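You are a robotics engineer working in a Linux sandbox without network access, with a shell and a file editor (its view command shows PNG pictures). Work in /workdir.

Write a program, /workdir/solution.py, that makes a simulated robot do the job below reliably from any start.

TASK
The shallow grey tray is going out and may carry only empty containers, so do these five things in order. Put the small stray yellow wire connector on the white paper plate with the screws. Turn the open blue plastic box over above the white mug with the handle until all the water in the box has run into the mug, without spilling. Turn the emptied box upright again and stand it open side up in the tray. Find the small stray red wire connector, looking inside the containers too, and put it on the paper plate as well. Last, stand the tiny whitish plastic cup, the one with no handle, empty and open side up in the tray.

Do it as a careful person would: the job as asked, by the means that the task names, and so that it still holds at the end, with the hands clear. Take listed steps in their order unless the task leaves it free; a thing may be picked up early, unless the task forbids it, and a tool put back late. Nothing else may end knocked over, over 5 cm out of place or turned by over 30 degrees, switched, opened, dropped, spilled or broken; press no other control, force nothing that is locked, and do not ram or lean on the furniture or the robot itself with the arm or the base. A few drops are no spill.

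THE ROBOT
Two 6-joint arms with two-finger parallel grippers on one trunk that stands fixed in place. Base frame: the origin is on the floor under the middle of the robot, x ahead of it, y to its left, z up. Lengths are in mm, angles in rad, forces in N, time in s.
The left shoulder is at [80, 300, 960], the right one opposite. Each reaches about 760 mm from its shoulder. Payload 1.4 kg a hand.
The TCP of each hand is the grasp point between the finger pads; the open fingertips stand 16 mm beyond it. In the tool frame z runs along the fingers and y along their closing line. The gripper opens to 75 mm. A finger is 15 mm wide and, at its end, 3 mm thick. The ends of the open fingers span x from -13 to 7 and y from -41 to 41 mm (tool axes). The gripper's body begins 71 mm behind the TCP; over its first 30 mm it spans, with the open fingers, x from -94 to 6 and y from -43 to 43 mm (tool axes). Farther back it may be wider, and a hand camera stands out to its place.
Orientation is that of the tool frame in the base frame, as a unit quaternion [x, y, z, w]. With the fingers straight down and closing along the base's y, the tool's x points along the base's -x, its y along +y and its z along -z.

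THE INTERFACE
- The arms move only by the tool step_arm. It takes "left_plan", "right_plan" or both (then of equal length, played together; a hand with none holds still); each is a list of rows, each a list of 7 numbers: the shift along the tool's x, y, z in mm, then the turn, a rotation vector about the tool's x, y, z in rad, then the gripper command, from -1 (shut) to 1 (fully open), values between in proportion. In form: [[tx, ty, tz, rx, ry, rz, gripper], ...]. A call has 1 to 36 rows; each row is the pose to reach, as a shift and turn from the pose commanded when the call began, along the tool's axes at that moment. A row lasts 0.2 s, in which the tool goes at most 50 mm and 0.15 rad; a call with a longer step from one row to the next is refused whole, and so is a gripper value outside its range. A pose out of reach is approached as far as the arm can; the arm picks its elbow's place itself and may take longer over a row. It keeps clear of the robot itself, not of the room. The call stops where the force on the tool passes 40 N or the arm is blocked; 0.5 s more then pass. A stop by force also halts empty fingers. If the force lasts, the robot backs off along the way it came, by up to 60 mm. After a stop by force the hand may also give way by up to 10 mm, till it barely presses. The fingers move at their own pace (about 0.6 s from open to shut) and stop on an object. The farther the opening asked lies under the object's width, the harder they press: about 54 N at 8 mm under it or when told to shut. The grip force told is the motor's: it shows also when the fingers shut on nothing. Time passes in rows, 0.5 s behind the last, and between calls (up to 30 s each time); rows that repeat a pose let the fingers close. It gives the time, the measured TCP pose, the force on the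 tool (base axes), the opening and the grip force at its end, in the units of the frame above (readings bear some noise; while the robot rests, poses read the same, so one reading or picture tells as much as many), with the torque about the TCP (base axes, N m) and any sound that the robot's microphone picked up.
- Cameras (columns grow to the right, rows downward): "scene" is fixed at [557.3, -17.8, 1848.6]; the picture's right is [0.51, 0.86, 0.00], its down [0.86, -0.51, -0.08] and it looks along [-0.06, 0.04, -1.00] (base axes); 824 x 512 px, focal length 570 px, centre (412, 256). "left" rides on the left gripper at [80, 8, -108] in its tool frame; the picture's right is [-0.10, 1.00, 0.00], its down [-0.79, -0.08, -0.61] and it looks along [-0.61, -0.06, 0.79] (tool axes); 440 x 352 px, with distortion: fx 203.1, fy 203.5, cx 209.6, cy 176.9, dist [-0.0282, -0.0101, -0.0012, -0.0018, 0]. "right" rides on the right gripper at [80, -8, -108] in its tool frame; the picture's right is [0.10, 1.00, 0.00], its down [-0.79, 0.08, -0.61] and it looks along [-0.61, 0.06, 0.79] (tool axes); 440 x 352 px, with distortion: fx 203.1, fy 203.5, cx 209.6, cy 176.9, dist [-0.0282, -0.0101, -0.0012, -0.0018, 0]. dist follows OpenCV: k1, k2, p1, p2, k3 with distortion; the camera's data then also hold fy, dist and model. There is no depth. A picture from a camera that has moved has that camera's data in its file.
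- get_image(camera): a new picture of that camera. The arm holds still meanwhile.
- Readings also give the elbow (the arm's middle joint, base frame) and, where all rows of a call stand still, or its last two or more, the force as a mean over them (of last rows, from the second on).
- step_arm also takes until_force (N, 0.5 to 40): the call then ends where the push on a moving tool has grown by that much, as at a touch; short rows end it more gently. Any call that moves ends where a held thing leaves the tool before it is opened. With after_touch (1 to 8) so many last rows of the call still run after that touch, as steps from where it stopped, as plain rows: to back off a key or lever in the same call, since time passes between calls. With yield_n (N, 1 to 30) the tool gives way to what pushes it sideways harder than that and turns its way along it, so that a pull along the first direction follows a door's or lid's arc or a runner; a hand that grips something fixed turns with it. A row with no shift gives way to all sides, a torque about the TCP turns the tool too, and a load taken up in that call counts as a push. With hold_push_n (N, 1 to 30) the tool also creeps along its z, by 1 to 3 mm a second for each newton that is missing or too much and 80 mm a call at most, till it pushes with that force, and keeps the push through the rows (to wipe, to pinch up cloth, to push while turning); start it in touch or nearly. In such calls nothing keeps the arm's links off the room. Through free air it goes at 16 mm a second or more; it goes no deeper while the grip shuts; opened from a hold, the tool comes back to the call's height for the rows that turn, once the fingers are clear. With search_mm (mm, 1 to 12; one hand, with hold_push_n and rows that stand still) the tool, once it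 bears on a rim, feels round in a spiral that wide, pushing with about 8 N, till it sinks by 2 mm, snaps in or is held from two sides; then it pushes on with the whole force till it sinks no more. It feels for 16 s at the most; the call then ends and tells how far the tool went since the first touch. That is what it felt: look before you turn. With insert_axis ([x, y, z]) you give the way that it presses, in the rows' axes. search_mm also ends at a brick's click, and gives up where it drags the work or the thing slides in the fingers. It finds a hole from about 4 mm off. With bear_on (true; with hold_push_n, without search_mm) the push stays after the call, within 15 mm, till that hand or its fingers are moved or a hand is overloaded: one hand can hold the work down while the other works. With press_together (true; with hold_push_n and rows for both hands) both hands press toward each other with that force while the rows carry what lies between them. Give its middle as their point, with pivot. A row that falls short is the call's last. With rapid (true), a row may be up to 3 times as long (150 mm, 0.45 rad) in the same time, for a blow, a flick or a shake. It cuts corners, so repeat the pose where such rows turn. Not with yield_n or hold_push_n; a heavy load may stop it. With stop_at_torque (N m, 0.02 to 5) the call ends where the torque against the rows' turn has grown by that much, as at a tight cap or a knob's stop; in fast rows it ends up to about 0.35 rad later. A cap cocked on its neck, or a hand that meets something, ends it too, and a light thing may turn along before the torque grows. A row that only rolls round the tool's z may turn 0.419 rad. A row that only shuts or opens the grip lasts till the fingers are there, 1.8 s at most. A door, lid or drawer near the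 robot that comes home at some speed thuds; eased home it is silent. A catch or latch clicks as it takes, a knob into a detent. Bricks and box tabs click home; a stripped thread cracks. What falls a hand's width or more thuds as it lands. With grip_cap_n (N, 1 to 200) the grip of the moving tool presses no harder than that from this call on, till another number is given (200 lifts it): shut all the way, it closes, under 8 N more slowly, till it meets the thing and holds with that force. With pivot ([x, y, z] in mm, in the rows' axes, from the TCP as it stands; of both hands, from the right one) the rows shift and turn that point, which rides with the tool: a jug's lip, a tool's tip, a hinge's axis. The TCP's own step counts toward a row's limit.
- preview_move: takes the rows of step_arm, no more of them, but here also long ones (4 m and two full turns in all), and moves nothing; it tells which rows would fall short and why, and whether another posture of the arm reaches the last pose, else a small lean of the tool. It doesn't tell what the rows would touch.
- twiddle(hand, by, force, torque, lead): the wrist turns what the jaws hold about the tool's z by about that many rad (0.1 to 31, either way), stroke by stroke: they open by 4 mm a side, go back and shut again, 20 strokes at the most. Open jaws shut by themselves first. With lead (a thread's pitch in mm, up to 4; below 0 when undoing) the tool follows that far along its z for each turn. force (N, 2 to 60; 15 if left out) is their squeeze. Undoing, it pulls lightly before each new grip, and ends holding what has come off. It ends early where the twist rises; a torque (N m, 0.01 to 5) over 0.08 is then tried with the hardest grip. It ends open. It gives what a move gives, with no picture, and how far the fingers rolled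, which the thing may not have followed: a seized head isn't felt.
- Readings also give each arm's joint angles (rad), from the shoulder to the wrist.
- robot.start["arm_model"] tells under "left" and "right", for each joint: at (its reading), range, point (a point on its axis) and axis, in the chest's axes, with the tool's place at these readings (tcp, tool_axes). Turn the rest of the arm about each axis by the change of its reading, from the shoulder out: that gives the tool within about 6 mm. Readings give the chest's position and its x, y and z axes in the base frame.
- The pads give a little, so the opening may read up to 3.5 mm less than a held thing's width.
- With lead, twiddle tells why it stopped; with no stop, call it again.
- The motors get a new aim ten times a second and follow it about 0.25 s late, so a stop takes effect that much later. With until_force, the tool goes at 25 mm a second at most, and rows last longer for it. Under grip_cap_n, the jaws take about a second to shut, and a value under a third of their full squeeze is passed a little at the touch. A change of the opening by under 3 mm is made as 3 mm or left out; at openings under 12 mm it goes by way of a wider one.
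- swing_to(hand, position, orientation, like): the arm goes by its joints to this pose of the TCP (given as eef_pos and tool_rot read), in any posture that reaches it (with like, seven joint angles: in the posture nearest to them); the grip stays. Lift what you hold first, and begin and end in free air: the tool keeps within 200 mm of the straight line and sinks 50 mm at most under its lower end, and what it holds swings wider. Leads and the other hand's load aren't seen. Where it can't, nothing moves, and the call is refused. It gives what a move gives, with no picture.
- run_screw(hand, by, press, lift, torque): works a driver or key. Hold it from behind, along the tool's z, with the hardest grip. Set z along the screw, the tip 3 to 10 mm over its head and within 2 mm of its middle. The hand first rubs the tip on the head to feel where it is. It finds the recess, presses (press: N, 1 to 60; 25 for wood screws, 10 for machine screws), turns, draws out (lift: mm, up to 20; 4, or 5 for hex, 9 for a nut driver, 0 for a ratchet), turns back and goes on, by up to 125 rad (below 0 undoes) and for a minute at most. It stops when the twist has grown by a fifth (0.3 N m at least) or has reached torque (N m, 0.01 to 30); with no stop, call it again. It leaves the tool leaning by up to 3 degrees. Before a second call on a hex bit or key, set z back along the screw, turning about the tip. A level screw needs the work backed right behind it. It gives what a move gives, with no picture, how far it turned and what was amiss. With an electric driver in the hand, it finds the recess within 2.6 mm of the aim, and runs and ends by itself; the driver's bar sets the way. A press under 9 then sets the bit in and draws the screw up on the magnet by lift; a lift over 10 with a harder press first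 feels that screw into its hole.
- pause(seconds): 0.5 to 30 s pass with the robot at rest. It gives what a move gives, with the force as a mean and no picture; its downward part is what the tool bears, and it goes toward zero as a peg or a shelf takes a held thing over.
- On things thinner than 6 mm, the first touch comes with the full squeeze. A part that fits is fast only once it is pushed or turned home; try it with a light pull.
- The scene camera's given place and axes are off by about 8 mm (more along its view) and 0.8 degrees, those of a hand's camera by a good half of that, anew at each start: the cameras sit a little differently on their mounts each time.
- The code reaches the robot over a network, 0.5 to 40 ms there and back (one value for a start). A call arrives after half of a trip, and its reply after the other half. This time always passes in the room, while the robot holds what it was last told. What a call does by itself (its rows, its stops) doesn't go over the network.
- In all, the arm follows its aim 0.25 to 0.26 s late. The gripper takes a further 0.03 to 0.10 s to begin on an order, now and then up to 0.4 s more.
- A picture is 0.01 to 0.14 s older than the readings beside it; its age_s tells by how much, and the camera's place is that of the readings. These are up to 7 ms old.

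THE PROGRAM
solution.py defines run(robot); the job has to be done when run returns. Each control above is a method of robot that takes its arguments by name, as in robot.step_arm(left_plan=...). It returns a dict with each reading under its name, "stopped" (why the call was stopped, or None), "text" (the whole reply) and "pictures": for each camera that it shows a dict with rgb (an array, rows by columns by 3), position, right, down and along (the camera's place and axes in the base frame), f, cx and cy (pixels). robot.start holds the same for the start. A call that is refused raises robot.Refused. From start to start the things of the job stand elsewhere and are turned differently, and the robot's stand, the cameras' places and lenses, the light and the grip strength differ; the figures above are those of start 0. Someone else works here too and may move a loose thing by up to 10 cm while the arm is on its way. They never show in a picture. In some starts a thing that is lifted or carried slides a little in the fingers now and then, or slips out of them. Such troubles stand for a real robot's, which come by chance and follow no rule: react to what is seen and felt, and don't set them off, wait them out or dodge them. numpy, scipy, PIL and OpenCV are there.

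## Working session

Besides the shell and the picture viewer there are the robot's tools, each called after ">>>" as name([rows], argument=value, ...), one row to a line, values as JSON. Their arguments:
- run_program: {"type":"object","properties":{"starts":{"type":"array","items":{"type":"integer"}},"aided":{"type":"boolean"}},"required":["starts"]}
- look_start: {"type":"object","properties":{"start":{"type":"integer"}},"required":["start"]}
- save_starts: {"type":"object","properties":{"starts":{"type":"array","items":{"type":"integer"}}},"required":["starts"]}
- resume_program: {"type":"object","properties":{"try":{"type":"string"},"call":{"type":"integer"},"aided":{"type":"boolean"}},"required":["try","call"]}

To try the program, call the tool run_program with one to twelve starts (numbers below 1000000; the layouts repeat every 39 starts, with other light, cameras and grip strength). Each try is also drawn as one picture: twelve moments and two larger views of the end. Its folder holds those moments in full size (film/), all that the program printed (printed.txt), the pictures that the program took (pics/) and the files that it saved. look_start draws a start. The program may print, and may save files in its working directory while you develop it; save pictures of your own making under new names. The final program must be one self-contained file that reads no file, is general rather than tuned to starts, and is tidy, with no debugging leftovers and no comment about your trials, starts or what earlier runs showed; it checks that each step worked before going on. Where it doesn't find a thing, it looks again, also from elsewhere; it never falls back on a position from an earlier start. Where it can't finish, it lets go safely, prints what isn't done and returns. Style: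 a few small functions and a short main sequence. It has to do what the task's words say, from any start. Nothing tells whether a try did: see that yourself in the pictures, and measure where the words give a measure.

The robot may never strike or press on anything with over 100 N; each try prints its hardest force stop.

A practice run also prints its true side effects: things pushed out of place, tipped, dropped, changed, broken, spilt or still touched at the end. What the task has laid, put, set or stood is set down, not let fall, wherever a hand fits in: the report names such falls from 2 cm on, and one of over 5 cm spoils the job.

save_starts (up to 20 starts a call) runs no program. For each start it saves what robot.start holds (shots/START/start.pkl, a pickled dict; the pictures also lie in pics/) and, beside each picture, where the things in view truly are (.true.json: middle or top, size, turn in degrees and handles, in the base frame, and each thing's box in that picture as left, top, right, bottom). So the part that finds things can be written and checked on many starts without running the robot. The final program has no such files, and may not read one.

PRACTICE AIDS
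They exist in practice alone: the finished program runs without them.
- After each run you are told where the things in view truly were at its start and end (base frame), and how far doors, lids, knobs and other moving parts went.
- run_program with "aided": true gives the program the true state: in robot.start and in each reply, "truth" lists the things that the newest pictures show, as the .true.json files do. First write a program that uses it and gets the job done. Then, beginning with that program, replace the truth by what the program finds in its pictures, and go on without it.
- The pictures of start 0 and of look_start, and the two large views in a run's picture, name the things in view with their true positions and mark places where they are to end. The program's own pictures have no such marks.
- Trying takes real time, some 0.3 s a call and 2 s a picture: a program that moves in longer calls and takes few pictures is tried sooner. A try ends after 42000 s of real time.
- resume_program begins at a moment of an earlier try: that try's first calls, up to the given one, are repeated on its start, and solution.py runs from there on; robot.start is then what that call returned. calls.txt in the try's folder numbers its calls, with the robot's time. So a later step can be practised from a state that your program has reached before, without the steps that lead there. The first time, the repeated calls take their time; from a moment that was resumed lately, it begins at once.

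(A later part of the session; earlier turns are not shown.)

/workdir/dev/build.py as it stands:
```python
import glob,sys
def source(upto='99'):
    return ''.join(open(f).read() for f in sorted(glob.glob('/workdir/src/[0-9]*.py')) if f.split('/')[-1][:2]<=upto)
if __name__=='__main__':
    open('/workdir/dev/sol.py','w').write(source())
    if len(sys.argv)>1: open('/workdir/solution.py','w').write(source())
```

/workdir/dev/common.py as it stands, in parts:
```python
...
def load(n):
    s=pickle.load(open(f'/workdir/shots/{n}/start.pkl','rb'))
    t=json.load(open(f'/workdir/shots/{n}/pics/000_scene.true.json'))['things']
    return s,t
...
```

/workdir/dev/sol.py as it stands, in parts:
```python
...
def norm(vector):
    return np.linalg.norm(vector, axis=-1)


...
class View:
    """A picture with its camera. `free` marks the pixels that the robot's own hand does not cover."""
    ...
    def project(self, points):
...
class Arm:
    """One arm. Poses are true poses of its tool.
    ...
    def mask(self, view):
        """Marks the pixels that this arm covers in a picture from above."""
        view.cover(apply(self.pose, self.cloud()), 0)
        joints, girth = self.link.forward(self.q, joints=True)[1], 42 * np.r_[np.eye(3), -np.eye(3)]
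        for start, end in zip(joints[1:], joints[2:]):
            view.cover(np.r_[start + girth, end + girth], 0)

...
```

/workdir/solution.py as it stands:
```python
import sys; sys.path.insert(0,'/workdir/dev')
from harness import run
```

```bash
cd /workdir; cat src/40_arm.py src/50_plan.py
```

```text
# ---------------------------------------------------------------- moving and looking

LAG = np.radians([0.15, 0.62, 0.25, 0.25, 0.23, 0.25])      # how far friction keeps each joint behind its aim
DOUBT = {'box': 0.006, 'cup': 0.015}                        # the loss of match that each mm of a slide has to make up for
PARKED = np.array([-1.05, 0.25, 1.3, 1.15, 1.57, 0])


def clearance(points, things):
    """The least distance of clouds of points (..., n, 3) from the things, the bench and the robot's chest."""
    x, y, z = np.moveaxis(points, -1, 0)
    least = np.minimum.reduce([z - BENCH, np.maximum(x - 168, z - 865), np.hypot(x - 60, np.abs(y) - 300) - 70])
    for name, pose in things.items():
        least = np.minimum(least, SHAPES[name].distance((points - pose[:3, 3]) @ pose[:3, :3]))
    return least.min(-1)


def tilt(pose):
    return np.arccos(np.clip(pose[..., 2, 2], -1, 1))


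class Arm:
    """One arm. Poses are true poses of its tool.

    `load` names what it holds with `grip`. `seat` is that thing's planned pose in the tool, `held` its measured one,
    and `source` its pose on the bench when it was taken.
    """

    def __init__(self, robot, side):
        self.robot, self.side = robot, side
        self.link = Linkage(robot.start, side)
        self.drift = Drift(self.link)
        self.lead, self.opening, self.mount = np.zeros(6), OPEN, None
        self.load = self.grip = self.seat = self.held = self.source = None
        self.note(robot.start)

    def note(self, reply):
        self.read = frame(reply[self.side + '_eef_pos'], Rotation.from_quat(reply[self.side + '_tool_rot']).as_matrix())
        self.q, self.width = self.link.inverse(self.read), reply[self.side + '_grip_width']

    @property
    def pose(self):
        return self.drift.pose(self.q)

    def slack(self, poses):
        """How far the joints are from their limits at these poses; negative where one cannot be reached."""
        return self.link.slack(self.drift.joints(poses, exact=False))

    def solve(self, poses, point=(0, 0, 0)):
        """Joint readings for poses. Where a joint is at its limit the tool turns amiss, but this point of it keeps its place."""
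        q, (low, high) = self.link.bounded(self.drift.joints(poses)), (self.link.low, self.link.high)
        for _ in range(4):
            trials = self.drift.pose(q[..., None, :] + 1e-4 * np.eye(7, 6))
            miss = gap(trials @ frame(point), poses[..., None, :, :] @ frame(point)) * [1, 1, 1, 50, 50, 50]
            slopes = (miss[..., 6:, :] - miss[..., :6, :]) * 1e4 * ((low < q) & (q < high))[..., None]
            step = np.linalg.solve(slopes @ np.swapaxes(slopes, -1, -2) + 300 * np.eye(6), slopes @ miss[..., 6, :, None])
            q = np.clip(q + np.clip(step[..., 0], -0.1, 0.1), low, high)
        return q

    def cloud(self):
        """Points of the hand and its load, in the tool frame."""
        points = hand_points(self.width)
        return np.r_[points, apply(self.held, SHAPES[self.load].skin(32, 5))] if self.load else points

    def headroom(self):
        return apply(self.pose, self.cloud())[:, 2].min() - BENCH

    def mask(self, view):
        """Marks the pixels that this arm covers in a picture from above."""
        view.cover(apply(self.pose, self.cloud()), 0)
        joints, girth = self.link.forward(self.q, joints=True)[1], 42 * np.r_[np.eye(3), -np.eye(3)]
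        for start, end in zip(joints[1:], joints[2:]):
            view.cover(np.r_[start + girth, end + girth], 0)

    def play(self, joints, **options):
        """Runs through joint readings, one to a row, leading each joint by its friction."""
        for first in range(0, len(joints), 36):
            origin, last, rows = inv(self.link.forward(self.q + self.lead)), self.q, []
            for q in joints[first:first + 36]:
                self.lead, last = np.clip(self.lead + 6 * (q - last), -LAG, LAG), q
                step = origin @ self.link.forward(q + self.lead)
                rows.append([*step[:3, 3], *rotvec(step[:3, :3]), 2 * self.opening / OPEN - 1])
            reply = self.robot.step_arm(**{self.side + '_plan': np.array(rows).tolist()}, **options)
            self.note(reply)
            if self.load and self.width < self.grip.widths[0]:
                lost, self.load = self.load, None
                raise Failed(f'the {lost} slipped out of the fingers')
            short = gap(self.read, self.link.forward(last))
            if reply['stopped'] or norm(short[:3]) > 30 or norm(short[3:]) > 0.17:
                raise Failed(f"the {self.side} arm did not arrive ({reply['stopped'] or 'it fell short'})")

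    def sweep(self, joints, pace=1.0):
        """Follows a line of joint readings, easing in and out."""
        joints = np.r_[[self.q], joints]
        poses = self.link.forward(joints)
        steps = gap(poses[:-1], poses[1:])
        run = np.r_[0, np.cumsum(np.maximum(norm(steps[:, :3]) / 36, norm(steps[:, 3:]) / 0.11) / pace + 1e-6)]
        count = int(run[-1]) + 4
        speed = np.minimum(np.minimum(np.arange(count) + 0.5, count - 0.5 - np.arange(count)), 3)
        at = np.r_[np.cumsum(speed) / speed.sum(), 1] * run[-1]
        self.play(np.array([np.interp(at, run, column) for column in joints.T]).T)

    def slide(self, goal, corrections=3):
        """Goes straight to a pose and corrects what friction leaves."""
        self.sweep(self.solve(between(self.pose, goal, np.linspace(0.1, 1, 10))), 0.4)
        for _ in range(corrections):
            if norm(gap(self.pose, goal)[:3]) > 1.5:
                self.play(self.solve(np.array([goal] * 2)))

    def way(self, last, rise):
        """Joint readings from here to last, with the shoulder raised by an angle on the way and the load kept upright."""
        share = np.linspace(0, 1, 41)[:, None]
        along, hump = ramp(share, 0.6 * rise, 1 - 0.6 * rise), rise * ramp(np.abs(share - 0.5), 0.5, 0.25)
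        joints = self.q + along * (last - self.q)
        if self.load:
            poses = self.drift.pose(joints)
            up = (poses @ self.held)[:, :3, 2]
            joints = self.solve(nudged(poses, np.c_[0 * up, np.cross(up, up[0] + along * (up[-1] - up[0]))]))
        return self.link.bounded(joints + hump * [0, -1, 0, 1, 0, 0])

    def route(self, goal, things):
        """The lowest way to goal that is clear, and over which the box cannot spill."""
        last, cloud, best = self.solve(goal), self.cloud(), (np.inf, None)
        for rise in (0, 0.08, 0.16, 0.25, 0.35):
            joints = self.way(last, rise)
            poses = self.drift.pose(joints)
            tilts = tilt(poses @ self.held) if self.load == 'box' else np.zeros(1)
            if np.abs(np.diff(joints, axis=0)).max() > 0.3 or tilts.max() > max(tilts[0], tilts[-1]) + 0.2:
                continue
            room, from_ends = clearance(apply(poses, cloud), things), norm(poses[:, None, :3, 3] - poses[[0, -1], :3, 3])
            wanted = np.minimum(room[[0, -1]] + 0.2 * from_ends, 35).min(1)
            lack = np.max((wanted - room) / np.maximum(wanted, 8))
            if lack < 0.15:
                return joints
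            best = min(best, (lack, joints), key=lambda entry: entry[0])
        if best[0] > 0.5:
            raise Failed(f'there is no clear way for the {self.side} hand')
        return best[1]

    def go(self, goal, things):
        self.sweep(self.route(goal, things), 0.45 if self.load == 'box' else 0.8 if self.load else 1)

    def rise(self, height):
        self.slide(shifted(self.pose, height * UP), corrections=0)

    def fingers(self, opening, force=200):
        self.opening = opening
        self.play(np.array([self.q] * 3), grip_cap_n=force)

    def picture(self):
        """A picture from this hand's camera, posed in the tool frame."""
        view = View(self.robot.get_image(camera=self.side)['pictures'][self.side])
        view.pose = inv(self.read) @ view.pose if self.mount is None else self.mount
        return view

    def seated(self, held):
        """The nearest pose of the load that the pads allow: slid along them and turned about the closing line."""
        return nudged(self.seat, gap(self.seat, held) * [1, 0, 1, 0, 1, 0])

    def gauge(self, view, bench):
        """Measures from a picture, posed in the tool frame, how a container has slid in the fingers."""
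        view = view.only(tints(view.rgb, bench.white)['blue']) if self.load == 'box' else view
        around = {name: inv(self.pose) @ pose for name, pose in bench.things.items()}
        last, fits = self.seated(self.held), []
        for turn in (None, 0, -0.1, 0.1):
            held = last
            if turn is not None:
                held = refine(view, self.load, frame(turn=about('y', turn)) @ last, around, [6, 0, 6, 0, 0.05, 0], WIDE)[0]
            held, match = refine(view, self.load, held, around, [1.5, 0.8, 1.5, 0.012, 0.025, 0.012])
            slide = gap(last, held)
            fits.append(((match or 0) - DOUBT[self.load] * np.hypot(norm(slide[:3]), 60 * norm(slide[3:])), held))
        match, held = max(fits, key=lambda fit: fit[0])
        self.held = held if match > 0.15 else self.held

    def locate(self, view, q, bench):
        """Learns where the hand truly was when it took a picture at these joint readings, and poses the picture there."""
        tool = self.drift.pose(q)
        known = self.drift.likeness(q).max(initial=0) > 0.3
        spread = [4] * 3 + [0.015] * 3 if known else [7] * 3 + [0.031] * 3 if len(self.drift.q) else [14] * 3 + [0.06] * 3
        view.pose = tool @ self.mount
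        cover_hand(view, tool, self.width)
        if self.load:
            view.cover(apply(tool @ self.held, SHAPES[self.load].skin()), 6)
        evidence = track(view, bench.ground, bench.things, tool[:3, 3], spread)
        if evidence > 30:
            self.drift.learn(q, view.pose @ inv(self.mount))
        view.pose = self.drift.pose(q) @ self.mount
        return view

    def look(self, bench):
        view = self.picture()
        if self.load in DOUBT:
            self.gauge(view, bench)
        return self.locate(view, self.q, bench)


def prepare(robot):
    """Moves the arms out of the scene camera's way, takes in the bench and calibrates both hands."""
    arms, firsts = [Arm(robot, side) for side in ('left', 'right')], []
    for arm in arms:
        q, views = arm.q, []
        for share in (0, 0.5, 1):
            if share:
                arm.sweep(q + np.array([[share - 0.25], [share]]) * (PARKED - q))
            views.append(arm.picture())
        arm.mount = find_mount(views, arm.width)
        firsts.append((views[0], q))
    bench = Bench(robot)
    for arm, first in zip(arms, firsts):
        arm.locate(*first, bench)
    return bench, arms


# ---------------------------------------------------------------- choosing grips, places and the pour

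DOWN = np.diag([-1.0, 1.0, -1.0])
HOVER = 65.0                        # the hand comes straight down from this far above a grip, and goes up as far
ALL_ROUND = range(0, 360, 15)

# A grip brings the tool point `pad` to one of the thing's `points`. Of the turns, leans and rolls (degrees) the lean
# `ideal` is liked best. The fingers come `opening` wide, press with `force`, and must stop within `widths`.
Grip = namedtuple('Grip', 'points pad turns leans rolls ideal opening force widths')
STANDING = Grip([(0, 0, 15), (0, 0, 18)], (-1, 0, 7), ALL_ROUND, range(-36, 1, 4), (0,), -20, 25, 15, (6, 22))
LYING = Grip([(-2, 0, 6)], (0, 0, 12), (0, 180), range(-36, 21, 4), (-10, 0, 10), -10, 26, 15, (6, 24))
RIM = Grip([(0, 0, 31)], (-6, 0, -1), ALL_ROUND, range(-36, 9, 6), (-11, 0, 11), -15, 69, 5, (42, 60))
ACROSS = Grip([(x, 0, 45) for x in (0, -15, 15)], (-4, 0, 0), (0, 180), range(-50, 51, 10), (0,), -20, OPEN, 200, (50, 62))
END_WALL = Grip([(x, 0, 56) for x in (-46, 46)], (2, 0, 5), (90, 270), range(-45, 16, 10), (0,), -25, 28, 200, (0.8, 14))
GRIPS = {'yellow': STANDING, 'red': STANDING, 'cup': RIM, 'box': ACROSS}


def combinations(*lists):
    return [column.ravel() for column in np.meshgrid(*lists, indexing='ij')]


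def strain(slack, least=0.01):
    """The cost of working near a joint's limit."""
    return np.where(slack < least, np.inf, 4 * ramp(slack, 0.18, 0) ** 2)


def crowding(room, least, enough):
    """The cost of working near other things."""
    return np.where(room < least, np.inf, 3 * ramp(room, enough, least) ** 2)


def reach_cost(arm, name, tools, opening, things):
    """The cost of coming straight down to these tool poses, opened round a thing, and of going up again."""
    cost = strain(np.min([arm.slack(shifted(tools, rise * UP)) for rise in (0, HOVER / 2, HOVER)], 0))
    fit, points = np.isfinite(cost), hand_points(opening)
    tips, body = points[:, 2] > -22, points[:, 2] < -69
    for part, near, least, enough in ((tips, things, 1, 6), (~tips & ~body, without(things, name), 4, 16), (body, things, 6, 20)):
        room = [clearance(apply(shifted(tools[fit], rise * UP), points[part]), near) for rise in (0, 12, 30, HOVER)]
        cost[fit] += crowding(np.min(room, 0), least, enough)
    cost[fit] += crowding(clearance(apply(shifted(tools[fit], HOVER * UP), points), things), 7, 20)
    return cost


def holds(arm, name, grip, things):
    """Tool poses, in the thing's own frame, by which this arm can take it, after their costs; the best come first."""
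    point, turn, lean, roll = combinations(range(len(grip.points)), grip.turns, grip.leans, grip.rolls)
    turned = about('z', np.radians(turn)) @ DOWN @ about('x', np.radians(roll)) @ about('y', np.radians(lean))
    tools = frame(np.array(grip.points)[point], turned) @ frame(-np.array(grip.pad))
    cost = ((lean - grip.ideal) / 35) ** 2 + (roll / 15) ** 2 + 0.35 * (point > 0) + 0.2 * RNG.random(len(point))
    cost += reach_cost(arm, name, things[name] @ tools, grip.opening, things)
    return [(cost[i], tools[i]) for i in np.argsort(cost) if np.isfinite(cost[i])]


def spots(name, bench):
    """Where a thing may stand on the plate or in the tray, with the cost of each place."""
    things = without(bench.things, name)
    base = things[GOALS[name]]
    x, y, turn = combinations(np.arange(-70, 71, 10), np.arange(-70, 71, 10), np.radians(ALL_ROUND))
    poses = base @ frame(np.c_[x, y, np.full(len(x), SHAPES[GOALS[name]].floor)], about('z', turn))
    if name in CONNECTORS:
        screws = apply(base, bench.screws)
        cost = crowding(norm(poses[:, None, :2, 3] - screws[:, :2]).min(1, initial=99), 10, 24) + crowding(78 - np.hypot(x, y), 8, 20)
        for other in set(CONNECTORS) & set(things):
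            cost += crowding(norm(poses[:, :2, 3] - things[other][:2, 3]), 25, 45)
    else:
        ring = apply(poses, SHAPES[name].ring(SHAPES[name].height, count=32)[0])
        cost = crowding(-SHAPES['tray'].beside(apply(inv(base), ring)).max(1), 8, 18)
        ring[..., 2] = BENCH + 50
        cost += crowding(clearance(ring, without(things, 'tray')), 8, 25)
        if name == 'box':
            end = apply(base, np.array([[55 * -np.sign(base[1, 0]), 0, 50]]))       # the end that stays free for the cup
            cost += crowding(SHAPES['box'].beside(apply(inv(poses), end))[:, 0], 25, 85)
    return poses[np.isfinite(cost)], cost[np.isfinite(cost)]


def handier_spots(arm, bench):
    """Free places on the bench top, near the box, where it would point more toward this arm; with their costs."""
    box, others = bench.things['box'], without(bench.things, 'box')
    share, aside, turn = combinations(np.arange(0, 0.6, 0.08), range(-45, 46, 15), np.radians(ALL_ROUND))
    inward = gap(box, others['tray'])[:3] * [1, 1, 0]
    places = box[:3, 3] + np.outer(share, inward) + np.outer(aside, unit(np.cross(UP, inward)))
    poses, out = frame(places, about('z', turn)), (places - arm.link.base)[:, :2]
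    cost = np.maximum(norm(out) - 440, 0) / 40 + 3 * np.sum(unit(out) * poses[:, :2, 1], 1) ** 2 + (aside / 45) ** 2 + 2 * share
    cost += crowding(clearance(apply(poses, SHAPES['box'].ring(38)[0]), others), 15, 38)
    foot = bench.ground.project(apply(poses, SHAPES['box'].ring(0)[0]))
    fit = np.isfinite(cost) & (sample(bench.top.astype(np.float32), foot).mean(1) > 0.85)
    return poses[fit], cost[fit]


def best_spot(arm, name, grip, hold, places, things):
    """The cheapest of the places for a thing in this hold: its cost and its pose."""
    poses, cost = places
    order = np.argsort(cost + strain(arm.slack(poses @ hold)) + strain(arm.slack(shifted(poses @ hold, HOVER * UP))))[:80]
    cost = cost[order] + reach_cost(arm, name, poses[order] @ hold, grip.opening, without(things, name))
    return (cost.min(), poses[order[cost.argmin()]]) if len(order) else (np.inf, None)


def spout(way):
    """The corner of the box's rim that is lowest when it tilts this way."""
    return np.stack([46 * np.sign(np.cos(way)), 27 * np.sign(np.sin(way)), 70 + 0 * way], -1)


def pour_path(mug, pour, share):
    """Poses of the box at shares of a pour, with its spout over the mug.

    A pour is: the way of the tilt in the box's own frame, its first and last heading, and the last tilt.
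    """
    way, first, last, angle = pour.T
    course, angle = first + np.multiply.outer(share, last - first), np.multiply.outer(share, angle)
    turn = about('z', course) @ about('y', angle) @ about('z', -way)
    height = np.interp(np.degrees(angle), (0, 30, 40, 50, 60, 80, 100), (90, 78, 59, 45, 37, 25, 20))
    lip = mug[:3, 3] - 10 * about('z', course)[..., 0] + np.multiply.outer(SHAPES['mug'].height + height, UP)
    return frame(lip - np.einsum('...ij,...j', turn, spout(way)), turn)


def best_pour(arm, hold, things, reserve):
    """The cheapest way to empty the box in this hold with this reserve (rad) in the joints: its cost and the pour."""
    ways = np.radians([quarter + side * off for quarter in (0, 180) for side in (-1, 1) for off in (25, 40, 55, 70)])
    way, last, angle = combinations(ways, np.radians(np.arange(0, 360, 10)), np.radians([105, 115, 125]))
    cost = ((np.abs(np.sin(way)) - 0.6) / 0.3) ** 2 + ((np.radians(125) - angle) / 0.2) ** 2
    fit = np.argsort(cost + strain(arm.slack(pour_path(things['mug'], np.c_[way, last, last, angle], 1) @ hold), reserve))[:80]
    pick, swing = combinations(fit, np.radians([0, -20, 20, -45, 45]))
    pours = np.c_[way[pick], last[pick] + swing, last[pick], angle[pick]]
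    boxes = pour_path(things['mug'], pours, np.linspace(0, 1, 11))
    cost = cost[pick] + swing ** 2 + strain(arm.slack(boxes @ hold).min(0), reserve)
    fit, others = np.argsort(cost)[:30], without(things, 'box')
    cost = cost[fit] + crowding(clearance(apply(boxes[:, fit] @ hold, hand_points(57)), others).min(0), 10, 30)
    cost += crowding(clearance(apply(boxes[:, fit], SHAPES['box'].skin()), without(others, 'mug')).min(0), 5, 18)
    return cost.min(), pours[fit[cost.argmin()]]


def loosened(grip):
    """The grip with more leans and rolls to choose from, for a thing in a tight place."""
    return grip._replace(leans=range(-54, 25, 6), rolls=(-24, -12, 0, 12, 24))


Plan = namedtuple('Plan', 'cost arm grip hold')


def best_plan(arm, name, grip, places, things, pouring=False):
    """The hold that best serves the whole of a thing's trip to one of the places."""
    best = Plan(np.inf, arm, grip, None)
    for cost, hold in holds(arm, name, grip, things):
        if cost < best.cost and pouring:
            cost += best_pour(arm, hold, things, 0.04)[0]
        if cost < best.cost:
            cost += best_spot(arm, name, grip, hold, places, things)[0]
        if cost < best.cost:
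            best = Plan(cost, arm, grip, hold)
    return best
```

```bash
cd /workdir; cat src/60_steps.py; cat dev/harness.py dev/hooks.py dev/dry.py
```

```text
# ---------------------------------------------------------------- the steps

def pick(plan, name, bench):
    """Takes a thing by the planned hold and lifts it."""
    arm, grip, hold = plan[1:]
    if hold is None:
        raise Failed(f'there is no way to take the {name}')
    arm.grip, arm.opening = grip, grip.opening
    arm.go(shifted(bench.things[name] @ hold, HOVER * UP), bench.things)
    bench.watch(arm)
    for height in (min(SHAPES[name].height - hold[2, 3] + 22, 45), 0):
        bench.check(arm.look(bench), name)
        arm.slide(shifted(bench.things[name] @ hold, height * UP))
    arm.fingers(0, grip.force)
    if not grip.widths[0] < arm.width < grip.widths[1]:
        raise Failed(f'the fingers missed the {name}')
    arm.load, arm.source, arm.seat = name, bench.things.pop(name), inv(hold)
    arm.held = arm.seated(inv(arm.pose) @ arm.source)
    bench.view.cover(apply(arm.source, SHAPES[name].skin()), 2)
    arm.rise(HOVER)
    arm.look(bench)


def set_down(arm, spot, bench, base=None):
    """Carries the load to a spot, on the container named base if any, and lets it go there."""
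    name = arm.load
    arm.go(shifted(spot @ inv(arm.held), HOVER * UP), bench.things)
    bench.watch(arm)
    for height, corrections in ((14, 1), (1, 0)):
        view = arm.look(bench)
        if base:
            on_base = inv(bench.things[base]) @ spot
            bench.check(view, base)
            spot = bench.things[base] @ on_base
        arm.slide(shifted(spot @ inv(arm.held), height * UP), corrections)
    bench.things[name], arm.load = spot, None
    arm.fingers(arm.grip.opening)
    arm.rise(HOVER)


def put(arm, places, bench, base=None):
    cost, spot = best_spot(arm, arm.load, arm.grip, inv(arm.held), places, bench.things)
    if not np.isfinite(cost):
        raise Failed(f'there is no free place for the {arm.load}')
    set_down(arm, spot, bench, base)


def pour(arm, bench):
    """Turns the box over above the mug, lets it drain, and turns it upright again."""
    cost, how = best_pour(arm, inv(arm.held), bench.things, 0)
    if not np.isfinite(cost):
        raise Failed('there is no way to turn the box over above the mug')
    lip = spout(how[0])

    def boxes(start, end):
        return pour_path(bench.things['mug'], how, np.linspace(start, end, 19))

    def joints(start, end):
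        return arm.solve(boxes(start, end) @ inv(arm.held), (arm.held @ frame(lip))[:3, 3])

    arm.go(boxes(0, 0)[0] @ inv(arm.held), bench.things)
    bench.watch(arm)
    try:
        for share in np.arange(6) / 6:
            view = arm.look(bench)
            if share < 0.3:                                         # no water runs yet
                bench.check(view, 'mug')
                miss = gap(arm.drift.pose(joints(share, 1)) @ arm.held @ frame(lip), boxes(share, 1) @ frame(lip))
                if norm(miss[:, :3]).max() > 4 or norm(miss[:, 3:]).max() > 0.12:
                    raise Failed('the rest of the pour is out of reach')
            arm.sweep(joints(share, share + 1 / 6), 0.25)
        arm.play(np.array([arm.q] * 20))
        if tilt(arm.pose @ arm.held) < np.radians(97):
            raise Failed('the box did not turn over far enough')
        bench.pours += 1
    finally:
        if arm.load:
            arm.sweep(joints(tilt(arm.pose @ arm.held) / how[3], 0), 0.7)
    arm.look(bench)


def withdraw(arm, bench):
    """Clears the view from above: an empty hand parks, a loaded one draws back and up."""
    if not arm.load and not arm.opening:
        arm.fingers(arm.grip.opening)
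    if arm.headroom() < 45:
        arm.rise(HOVER - arm.headroom())
    if arm.load:
        out = (arm.pose[:3, 3] - arm.link.base) * [1, 1, 0]
        arm.go(shifted(arm.pose, unit(out) * max(340 - norm(out), -200) + (140 - arm.headroom()) * UP), bench.things)
    elif np.abs(arm.q - PARKED).max() > 0.1:
        arm.go(arm.drift.pose(PARKED), bench.things)


def scout(arms, name, bench):
    """Looks with the hands' cameras, from several places, for a thing that does not show from above."""
    for arm in arms:
        for swing in (0, 0.35, 0.7):
            arm.go(arm.drift.pose(np.r_[swing, PARKED[1:]]), bench.things)
            found = bench.find(arm.look(bench), name)
            if found:
                break
        withdraw(arm, bench)
        if found:
            return
    raise Failed(f'the {name} is nowhere to be seen')


def wet(bench):
    """Whether the box has to be poured out: it has not been yet, or water still shows in it after one pour."""
    return bench.pours == 0 or (bench.pours == 1 and 'box' in set(bench.things) - bench.unseen and bench.box_blueness() < 0.3)


def unfinished(bench):
    """The things that the last survey did not show where they belong, in the order of the job."""
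    return [name for name, goal in GOALS.items()
            if not {name, goal} <= set(bench.things) - bench.unseen or goal not in holders(bench.things[name], bench.things)
            or (name == 'box' and wet(bench))]


def choose(arms, name, bench, pouring):
    """The plan for a thing's trip. The arm that is nearer to it all takes it, unless the other does much better."""
    stops = np.array([bench.things[name][:3, 3], bench.things[GOALS[name]][:3, 3]])
    arms = sorted(arms, key=lambda arm: norm(stops - arm.link.base).sum())
    grip, places = LYING if name in bench.lying else GRIPS[name], spots(name, bench)
    for grip in [grip] if name == 'box' else [grip, loosened(grip)]:
        near, far = (best_plan(arm, name, grip, places, bench.things, pouring) for arm in arms)
        plan = far if far.cost + 3 < near.cost else near
        if plan.cost < 9:
            break
    return plan


def move(arms, name, bench):
    """Brings a thing to where it belongs; the box is poured out on its way."""
    pouring = name == 'box' and wet(bench)
    arm = next((arm for arm in arms if arm.load), None)
    for needed in {name, GOALS[name], 'mug' if pouring else name} & bench.unseen:
        if arm:
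            raise Failed(f'the {needed} is out of sight')
        scout(arms, needed, bench)
    if arm is None:
        plan = choose(arms, name, bench, pouring)
        if pouring and plan.cost > 9 + 20 * bench.turns:
            return turn_box(plan.arm, bench)
        pick(plan, name, bench)
        arm = plan.arm
    if pouring:
        pour(arm, bench)
    put(arm, spots(name, bench), bench, GOALS[name])


def turn_box(arm, bench):
    """Sets the box, which cannot be taken for pouring as it stands, where it can."""
    places = handier_spots(arm, bench)
    plans = [best_plan(arm, 'box', grip, places, bench.things) for grip in (ACROSS, END_WALL)]
    pick(min(plans, key=lambda plan: plan.cost), 'box', bench)
    put(arm, places, bench)
    bench.turns += 1


def put_back(arms, bench):
    """Returns what the hands hold to where it stood, and parks them."""
    for arm in arms:
        withdraw(arm, bench)
        if arm.load:
            set_down(arm, arm.source, bench)
            withdraw(arm, bench)


def run(robot):
    bench, arms = prepare(robot)
    todo, setbacks = list(GOALS), 0
    for attempts_left in range(14, -1, -1):
        try:
            if setbacks > 1 or not attempts_left:
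                put_back(arms, bench)
            for arm in arms:
                withdraw(arm, bench)
            bench.survey(arms)
            todo = [arm.load for arm in arms if arm.load] + unfinished(bench)
            if todo and attempts_left:
                move(arms, todo[0], bench)
            setbacks = 0
        except (Failed, robot.Refused) as trouble:
            print(f'Setback: {trouble}.')
            setbacks += 1
        if not todo:
            print('The job is done.')
            return
    print('Not done: ' + '; '.join(f'the {name} to the {GOALS[name]}' for name in todo) + '.')
import pickle,time,traceback,functools,re
import numpy as np
import sol
from truth import true_things
np.set_printoptions(precision=1,suppress=True,linewidth=200)
LOG=[]; STATE={}
class Tap:
    def __init__(s,robot): s._r=robot; s.start=robot.start; s.Refused=robot.Refused; LOG.append(('start',{},robot.start))
    def __getattr__(s,k):
        f=getattr(s._r,k)
        def call(**kw):
            r=f(**kw); LOG.append((k,kw,r)); STATE['n']=STATE.get('n',0)+1
            if 'time' in r: STATE['t']=r['time']
            if 'truth' in r: STATE['truth']=r['truth']
            odd=[l for l in r['text'].split('\n') if not re.match(r'(time|left|right|chest|taken)[_ :]?',l) or 'reach' in l]
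            if odd or r.get('stopped'): say('  !',r.get('stopped'),odd,show=True)
            return r
        return call
TXT=[]
def say(*a,show=False):
    line=' '.join(map(str,('%d %.0f'%(STATE.get('n',0),STATE.get('t',0)),*a))); TXT.append(line)
    if show: print(line)
def mark(kind,**kw): LOG.append(('mark',kind,kw))
def wrap(owner,name,after):
    f=getattr(owner,name)
    @functools.wraps(f)
    def g(*a,**k):
        r=f(*a,**k); after(r,*a,**k); return r
    setattr(owner,name,g)
def install():
    import hooks; hooks.install(sol,wrap,say,mark,STATE,LOG)
def run(robot,main=None):
    t0=time.time(); LOG.clear(); STATE.clear(); TXT.clear(); sol.print=lambda *a: say(*a,show=True)
    if not getattr(sol,'_hooked',0): install(); sol._hooked=1
    try: (main or sol.run)(Tap(robot))
    except Exception: traceback.print_exc(limit=-4)
    say('real %.0f'%(time.time()-t0),show=True); open('trace.txt','w').write('\n'.join(TXT)+'\n'); pickle.dump(LOG,open('log.pkl','wb'))
import numpy as np,copy
def install(S,wrap,say,mark,STATE,LOG):
    def r1(a,n=0): return '('+' '.join('%.*f'%(n,x) for x in a)+')'
    wrap(S,'track',lambda r,*a,**k: STATE.update(ev=r))
    wrap(S,'refine',lambda r,*a,**k: STATE.update(match=r[1]))
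    wrap(S,'fit_connector',lambda r,*a,**k: STATE.update(match=r[1],lies=r[2]))
    wrap(S,'search',lambda r,*a,**k: STATE.update(score=r[0]))
    wrap(S,'find_spot',lambda r,*a,**k: STATE.update(score=r[0],match=None))
    f2=lambda m: '-' if m is None else '%.2f'%m
    old=S.Arm.locate
    def locate(arm,view,q,bench):
        T=arm.drift.pose(q); r=old(arm,view,q,bench); e=S.gap(T,arm.drift.pose(q)); ev=STATE['ev']
        say(' look',arm.side[0],round(ev),r1(e[:3],1),'%.1f'%np.degrees(S.norm(e[3:])),'w',arm.width)
        mark('look',side=arm.side,tool=arm.drift.pose(q),cam=view.pose.copy(),things=dict(bench.things),load=arm.load,held=arm.held,width=arm.width,q=q,ev=ev,n=STATE.get('n'),truth=STATE.get('truth'),white=bench.white,mount=arm.mount,lying=set(bench.lying),de=e)
        return r
    S.Arm.locate=locate
    oldg=S.Arm.gauge
    def gauge(arm,view,th):
        h=arm.held; r=oldg(arm,view,th)
        if arm.load in S.LOOKS:
            e=S.gap(h,arm.held); say('  gauge',f2(STATE['match']),r1(e[:3],1),r1(np.degrees(e[3:]),1),'tilt %.0f'%np.degrees(S.tilt(arm.pose@arm.held)))
            mark('gauge',side=arm.side,tool=arm.pose,cam=arm.pose@arm.mount,things=dict(STATE['bench'].things),load=arm.load,held=arm.held,before=h,width=arm.width,n=STATE.get('n'),mount=arm.mount,match=STATE['match'])
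        return r
    S.Arm.gauge=gauge
    old2=S.Bench.check
    def check(b,view,name):
        p=b.things[name]; STATE['lies']=False
        try: return old2(b,view,name)
        finally:
            e=S.gap(p,b.things[name]); say('  check',name,f2(STATE['match']),r1(e[:2],1),'%.1f'%np.degrees(e[5]),'LIES'*STATE['lies']); mark('check',name=name,match=STATE['match'],e=e,n=STATE.get('n'))
    S.Bench.check=check
    oldf=S.Bench.find
    def find(b,view,name):
        p=b.things.get(name); STATE['match']=None; r=oldf(b,view,name); d=0 if p is None or not r else S.norm(S.gap(p,b.things[name])[:2])
        STATE.setdefault('finds',[]).append('%s %.2f/%s%s%s'%(name[:3],STATE['score'],f2(STATE['match']),'' if r else ' UNSEEN',' MOVED %.0f'%d if d>3 else '')); mark('find',name=name,ok=r,score=STATE['score'],match=STATE['match'],d=d,n=STATE.get('n')); return r
    S.Bench.find=find
    wrap(S.Bench,'sameness',lambda r,b,view,name: STATE['same'].append(name[:3]+' '+f2(r)))
    oldw=S.Bench.watch
    def watch(b,arm):
        STATE['same']=[]
        try: return oldw(b,arm)
        finally: say(' watch',', '.join(sorted(STATE['same']))); mark('watch',n=STATE.get('n'),side=arm.side,q=arm.q,tool=arm.pose,load=arm.load,held=arm.held,width=arm.width,things=dict(b.things),cam=b.ground.pose)
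    S.Bench.watch=watch
    olds=S.Bench.survey
    def survey(b,*a):
        STATE['bench']=b; STATE['finds']=[]; olds(b,*a); say('SURVEY',', '.join(STATE['finds']),'blue %.2f'%b.box_blueness() if 'box' in b.things else '')
        mark('survey',things=dict(b.things),n=STATE.get('n'),cam=b.view.pose,white=b.white,truth=STATE.get('truth'),screws=b.screws)
    S.Bench.survey=survey
    wrap(S.Arm,'slide',lambda r,arm,goal,*a,**k: say(' slide',r1(S.gap(goal,arm.pose)[:3],1),'F',r1(LOG[-1][2][arm.side+'_ft_force'])))
    wrap(S.Arm,'fingers',lambda r,arm,*a,**k: say(' fingers',a,arm.width,LOG[-1][2][arm.side+'_gripper_force']))
    oldp=S.pick
    def pick(plan,name,bench):
        h=plan.hold; say('PICK',name,plan.arm.side,'%.1f'%plan.cost,None if h is None else r1(np.degrees([np.arctan2(-h[0,1],h[1,1]),np.arcsin(h[2,0]),np.arcsin(h[2,1])])),'open',plan.grip.opening); return oldp(plan,name,bench)
    S.pick=pick
"""kinematic dry run of the whole job on true poses"""
from plan_t import *
import sol as S, sys
OUT=[]
def play(arm,joints,**k):
    b=CUR['b']; T=arm.link.forward(joints); 
    CUR['rows']+=len(joints)
    st=S.gap(np.r_[[arm.link.forward(arm.q)],T][:-1],T); assert S.norm(st[:,:3]).max()<48 and S.norm(st[:,3:]).max()<0.145,'step'
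    arm.q=joints[-1].copy(); arm.read=T[-1]
    arm.width=arm.opening if arm.opening else np.mean(arm.grip.widths)
S.Arm.play=play
S.Arm.look=lambda arm,b: None
S.Bench.check=lambda *a: None
S.Bench.watch=S.Bench.survey=lambda *a: None
S.Bench.box_blueness=lambda b: 1
oldroute=S.Arm.route
def route(arm,goal,th):
    j=oldroute(arm,goal,th); way=arm.drift.pose(j); room=S.clearance(S.apply(way,arm.cloud()),th)
    far=(S.norm(way[:,:3,3]-way[0,:3,3])>40)&(S.norm(way[:,:3,3]-way[-1,:3,3])>40)
    m=room[far].min(initial=99)
    if m<20 or room.min()<10: CUR['line']+=' <room %.0f/%.0f ends %.0f %.0f>'%(m,room.min(),room[0],room[-1])
    return j
S.Arm.route=route
oldpick=S.pick
def pick(plan,name,b):
    CUR['line']+=' | %s%s %s %.1f'%(name[0],'W' if plan.grip is S.END_WALL else '',plan.arm.side[0].upper(),plan.cost)
    if plan.hold is not None: CUR['line']+=' l%.0f s%.2f'%(np.degrees(np.arcsin(plan.hold[2,0])),plan.arm.slack(b.things[name]@plan.hold))
    return oldpick(plan,name,b)
S.pick=pick
oldpour=S.pour
def pour(arm,b):
    c,how=S.best_pour(arm,S.inv(arm.held),b.things,0); T=S.pour_path(b.things['mug'],how,np.linspace(0,1,21))@S.inv(arm.held); q=arm.drift.joints(T)
    CUR['line']+=' P %.1f s%.2f e%.0f j5 %.0f t%.0f'%(c,arm.slack(T).min(),np.degrees(q[:,2].min()),np.degrees(np.abs(q[:,4]-np.pi/2).max()),np.degrees(how[3]))
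    return oldpour(arm,b)
S.pour=pour
CUR={}
def one(n,change=None):
    s,t=load(n); b=pickle.load(open(f'/tmp/B{n}.pkl','rb')); b0,L,Rr=get(n); b.things=b0.things; b.screws=b0.screws; b.unseen=set(); b.lying=set(); b.pours=b.turns=0; b.view=b.ground
    for a in (L,Rr): a.q=S.PARKED.copy()
    CUR.update(b=b,line='%2d'%n,rows=0); t0=time.time()
    if change: change(b)
    S.prepare=lambda robot:(b,[L,Rr])
    def pr(m):
        if 'done.' not in m: CUR['line']+=' !'+m[9:45]
    S.print=pr
    class Rob: Refused=KeyError
    S.run(Rob); print(CUR['line'][:420],'%.0fs'%(time.time()-t0),flush=True)
if __name__=='__main__':
    for n in map(int,sys.argv[1:]) if len(sys.argv)>1 else range(39): one(n)
```

```bash
cd /workdir/dev; python3 build.py; ls /tmp/B0.pkl /tmp/B38.pkl; (timeout 500 python3 dry.py $(seq 0 19) > /tmp/dryA.txt 2>&1 &  timeout 500 python3 dry.py $(seq 20 38) > /tmp/dryB.txt 2>&1; wait); cut -c1-200 /tmp/dryA.txt /tmp/dryB.txt
```

```text
/tmp/B0.pkl
/tmp/B38.pkl
 0 | y R 1.3 l-36 s0.45 | b L 2.6 l-50 s0.90 P 1.3 s0.13 e55 j5 67 t115 | r R 2.1 l-28 s0.17 | c R 0.7 l6 s0.21 7s
 1 | y R 1.2 l-36 s0.66 | bW L 1.7 l-25 s0.27 | b L 3.6 l-50 s0.85 P 2.3 s0.07 e48 j5 69 t115 | r R 2.5 l-28 s0.39 | c R 0.5 l6 s0.21 8s
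 2 | y R 2.5 l-36 s0.31 | bW L 1.9 l-25 s0.33 | b L 2.8 l-50 s0.99 P 1.7 s0.12 e62 j5 72 t115 | r R 4.7 l-36 s0.69 | c R 0.5 l-30 s0.62 5s
 3 | y R 0.6 l-36 s0.73 | b L 1.8 l-50 s0.62 P 0.9 s0.15 e63 j5 71 t115 | r R 1.5 l-24 s0.58 | c R 0.4 l0 s0.33 7s
 4 | y R 0.4 l-24 s0.38 | b L 1.8 l-50 s0.41 P 0.8 s0.18 e79 j5 69 t115 | r R 1.4 l-32 s0.37 | c R 1.3 l0 s0.43 8s
 5 | y R 1.7 l-36 s0.43 | b L 1.9 l-50 s0.64 P 0.9 s0.21 e69 j5 67 t115 | r R 3.3 l-36 s0.68 | c R 1.2 l0 s0.34 6s
 6 | y R 2.0 l-36 s0.44 | b L 1.9 l-50 s0.56 P 0.9 s0.19 e62 j5 68 t115 | r R 3.1 l-36 s0.48 | c R 1.2 l0 s0.34 6s
 7 | y R 0.6 l-36 s0.71 | b L 4.3 l-40 s0.75 P 3.2 s0.18 e61 j5 64 t105 | r R 1.7 l-24 s0.52 | c R 0.4 l0 s0.33 8s
 8 | y R 1.4 l-36 s0.29 | b L 3.1 l-50 s0.93 P 1.9 s0.11 e64 j5 73 t115 | r R 2.0 l-28 s0.59 | c R 0.7 l6 s0.21 7s
 9 | y R 1.9 l-36 s0.28 | b L 1.7 l-50 s0.88 P 0.8 s0.19 e62 j5 68 t115 | r R 2.5 l-32 s0.71 | c R 1.2 l0 s0.34 6s
10 | y R 0.6 l-36 s0.72 | b L 1.8 l-50 s0.61 P 0.8 s0.20 e64 j5 68 t115 | r R 1.8 l-24 s0.52 | c R 0.4 l0 s0.33 7s
11 | y R 2.5 l-36 s0.43 | b L 3.5 l-50 s0.91 P 2.5 s0.08 e62 j5 75 t115 | r R 4.9 l-36 s0.72 | c R 0.5 l-30 s0.69 5s
12 | y R 0.6 l-36 s0.73 | b L 1.9 l-50 s0.65 P 0.8 s0.16 e62 j5 70 t115 | r R 1.9 l-28 s0.57 | c R 0.4 l6 s0.39 7s
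13 | y R 0.4 l-24 s0.72 | b L 2.4 l-50 s0.21 P 1.1 s0.14 e57 j5 67 t115 | r R 1.1 l-32 s0.37 | c R 1.2 l0 s0.43 8s
14 | y R 0.6 l-36 s0.42 | b L 7.2 l-50 s0.57 P 4.7 s0.06 e46 j5 72 t115 | r R 1.9 l-28 s0.57 | c R 0.4 l0 s0.33 8s
15 | y R 1.1 l-36 s0.45 | b L 3.5 l-50 s1.00 P 2.5 s0.08 e67 j5 75 t115 | r R 2.0 l-28 s0.59 | c R 0.5 l6 s0.21 7s
16 | y R 0.4 l-24 s0.72 | b L 3.9 l-50 s0.44 P 1.2 s0.17 e65 j5 70 t115 | r R 1.5 l-32 s0.41 | c R 1.2 l0 s0.43 8s
17 | y R 1.2 l-36 s0.71 | b L 3.4 l-50 s0.53 P 2.4 s0.09 e66 j5 74 t115 | r R 2.2 l-28 s0.68 | c R 0.6 l6 s0.21 8s
18 | y R 0.6 l-36 s0.74 | b L 1.8 l-50 s0.86 P 0.9 s0.15 e58 j5 70 t115 | r R 1.7 l-24 s0.52 | c R 0.4 l6 s0.39 7s
19 | y R 0.5 l-32 s0.90 | b L 2.8 l-50 s0.57 P 0.9 s0.20 e65 j5 68 t115 | r R 1.4 l-24 s0.53 | c R 0.6 l6 s0.15 8s
20 | y R 1.6 l-36 s0.44 | b L 1.8 l-50 s0.91 P 0.9 s0.19 e69 j5 68 t115 | r R 2.3 l-32 s0.71 | c R 1.2 l0 s0.34 6s
21 | y R 0.4 l-24 s0.69 | b L 3.1 l-50 s0.57 P 0.8 s0.16 e72 j5 70 t115 | r R 1.4 l-20 s0.42 | c R 1.3 l0 s0.43 9s
22 | y R 0.6 l-36 s0.56 | b L 1.9 l-50 s0.59 P 0.8 s0.17 e65 j5 70 t115 | r R 2.1 l-24 s0.52 | c R 0.5 l0 s0.33 7s
23 | y R 0.6 l-36 s0.71 | b L 1.8 l-50 s0.58 P 0.9 s0.19 e74 j5 66 t115 | r R 2.0 l-28 s0.47 | c R 0.4 l0 s0.33 8s
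24 | y R 1.9 l-36 s0.44 | b L 3.5 l-50 s0.43 P 1.2 s0.13 e56 j5 66 t115 | r R 3.1 l-36 s0.48 | c R 1.2 l0 s0.34 6s
25 | y R 0.4 l-24 s0.72 | b L 3.9 l-50 s0.60 P 1.3 s0.16 e72 j5 66 t115 | r R 1.2 l-32 s0.37 | c R 1.2 l0 s0.43 8s
26 | y R 0.6 l-36 s0.26 | b L 4.0 l-50 s0.52 P 1.3 s0.16 e70 j5 66 t115 | r R 1.4 l-24 s0.52 | c R 0.4 l0 s0.33 8s
27 | y R 2.5 l-36 s0.40 | bW L 5.0 l-45 s0.29 | b L 2.8 l-50 s0.93 P 1.9 s0.11 e65 j5 73 t115 | r R 4.9 l-36 s0.72 | c R 0.5 l-30 s0.59 5s
28 | y R 0.4 l-24 s0.69 | b L 1.8 l-50 s0.79 P 0.8 s0.17 e61 j5 69 t115 | r R 1.2 l-32 s0.27 | c R 1.3 l0 s0.43 8s
29 | y R 0.6 l-36 s0.38 | b L 1.9 l-50 s0.54 P 1.0 s0.17 e72 j5 66 t115 | r R 2.2 l-24 s0.58 | c R 0.4 l6 s0.39 8s
30 | y R 0.4 l-28 s0.52 | b L 4.3 l-50 s0.17 P 1.7 s0.12 e74 j5 72 t115 | r R 1.8 l-20 s0.49 | c R 0.5 l6 s0.15 9s
31 | y R 0.6 l-36 s0.66 | b L 1.9 l-50 s0.53 P 0.9 s0.17 e68 j5 66 t115 | r R 1.9 l-24 s0.58 | c R 0.5 l6 s0.39 8s
32 | y R 0.6 l-36 s0.42 | b L 2.0 l-50 s0.84 P 1.1 s0.13 e62 j5 72 t115 | r R 1.9 l-24 s0.58 | c R 0.4 l0 s0.33 7s
33 | y R 2.6 l-36 s0.43 | b L 2.9 l-50 s0.28 P 2.0 s0.11 e53 j5 73 t115 | r R 5.5 l-36 s0.73 | c R 0.5 l-30 s0.59 5s
34 | y R 0.4 l-24 s0.72 | b L 3.6 l-40 s0.18 P 3.2 s0.19 e63 j5 69 t105 | r R 1.3 l-32 s0.27 | c R 1.3 l0 s0.43 9s
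35 | y R 1.2 l-36 s0.58 | b L 4.9 l-40 s0.56 P 3.6 s0.18 e61 j5 67 t105 | r R 2.3 l-28 s0.68 | c R 0.5 l6 s0.21 7s
36 | y R 0.6 l-36 s0.74 | b L 2.1 l-50 s0.64 P 0.8 s0.19 e64 j5 69 t115 | r R 1.8 l-24 s0.52 | c R 0.5 l0 s0.33 7s
37 | y R 0.6 l-36 s0.66 | bW L 1.1 l-15 s0.36 | b L 2.0 l-50 s0.78 P 0.9 s0.15 e58 j5 70 t115 | r R 1.7 l-24 s0.58 | c R 0.5 l6 s0.39 7s
38 | y R 1.8 l-36 s0.46 | b L 1.9 l-50 s0.85 P 0.9 s0.21 e73 j5 67 t115 | r R 2.7 l-32 s0.71 | c R 1.3 l0 s0.34 6s
```

```bash
cd /workdir; ls runs | tail -5; cat solution.py | head -5; grep -n "seems to have moved" -B3 -A3 runs/011_start83/trace.txt | head -40; grep -n "watch" runs/011_start*/trace.txt | grep -E "cup 0\.[0-6]" | head -20
```

```text
011_start92
011_start93
011_start95
011_start97
011_start99
import sys; sys.path.insert(0,'/workdir/dev')
from harness import run
63-71 141 SURVEY pla 1.07/0.58, tra 0.80/0.61, box 0.88/0.52, mug 1.05/0.49 MOVED 3, can 0.51/-, cup 0.35/0.44, yel 0.69/-, red 0.63/- blue 1.00
64-71 141 PICK red right 3.2 (75 -36 0) open 25
65-73 151  watch box 0.99, can 1.02, cup 0.37, mug 1.00, pla 1.00, tra 1.00
66:73 151 Setback: the cup seems to have moved.
67-75 157 SURVEY pla 1.07/0.58, tra 0.79/0.61, box 0.88/0.52, mug 1.05/0.49, can 0.51/-, cup 0.35/0.45, yel 0.69/-, red 0.64/- blue 1.00
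68-75 157 PICK red right 3.1 (90 -36 0) open 25
69-77 167  watch box 0.99, can 1.00, mug 0.99, pla 1.00, tra 1.00
runs/011_start111/trace.txt:65:81 168  watch box 1.00, cup 0.18, mug 1.00, pla 1.00, tra 1.00
runs/011_start113/trace.txt:65:74 151  watch box 1.00, can 1.01, cup 0.62, mug 0.99, pla 1.00, tra 1.00
runs/011_start83/trace.txt:65:73 151  watch box 0.99, can 1.02, cup 0.37, mug 1.00, pla 1.00, tra 1.00
runs/011_start99/trace.txt:65:80 174  watch box 0.98, cup 0.18, mug 1.01, pla 0.99, tra 0.99
```

```bash
cd /workdir/dev; cat > wv.py <<'EOF'
import pickle,sys,cv2,numpy as np
import sol as S
tiles=[]
for run in sys.argv[1:]:
    L=pickle.load(open(f'/workdir/runs/{run}/log.pkl','rb')); start=L[0][2]
    pic=None
    for k,a,r in L:
        if k=='get_image' and a['camera']=='scene': pic=r['pictures']['scene']
        if k=='mark' and a=='watch' and r['side']=='right' and r['load'] is None and 'cup' in r['things'] and S.norm((r['tool'][:2,3]-r['things']['cup'][:2,3]))<30:
            v=S.View(pic); v.pose=r['cam']
            class Rb: pass
            Rb.start=start
            arm=S.Arm(Rb,'right'); arm.q=r['q']; arm.width=r['width']; arm.drift.pose=lambda q,T=r['tool']:T
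            arm.mask(v)
            im=v.rgb.copy(); uv=v.project(r['things']['cup'][:3,3]).astype(int)
            big=cv2.resize(im,None,fx=3,fy=3,interpolation=cv2.INTER_CUBIC); m=cv2.resize(v.free,None,fx=3,fy=3,interpolation=cv2.INTER_NEAREST)
            cs,_=cv2.findContours((1-m).astype(np.uint8),cv2.RETR_LIST,cv2.CHAIN_APPROX_NONE); cv2.drawContours(big,cs,-1,(0,255,0),1)
            tiles.append(big[3*uv[1]-150:3*uv[1]+120,3*uv[0]-140:3*uv[0]+140]); break
cv2.imwrite('/workdir/out/a.png',np.hstack(tiles)[...,::-1])
EOF
python3 wv.py 011_start83 011_start99 011_start111
```

```text
(no output)
```

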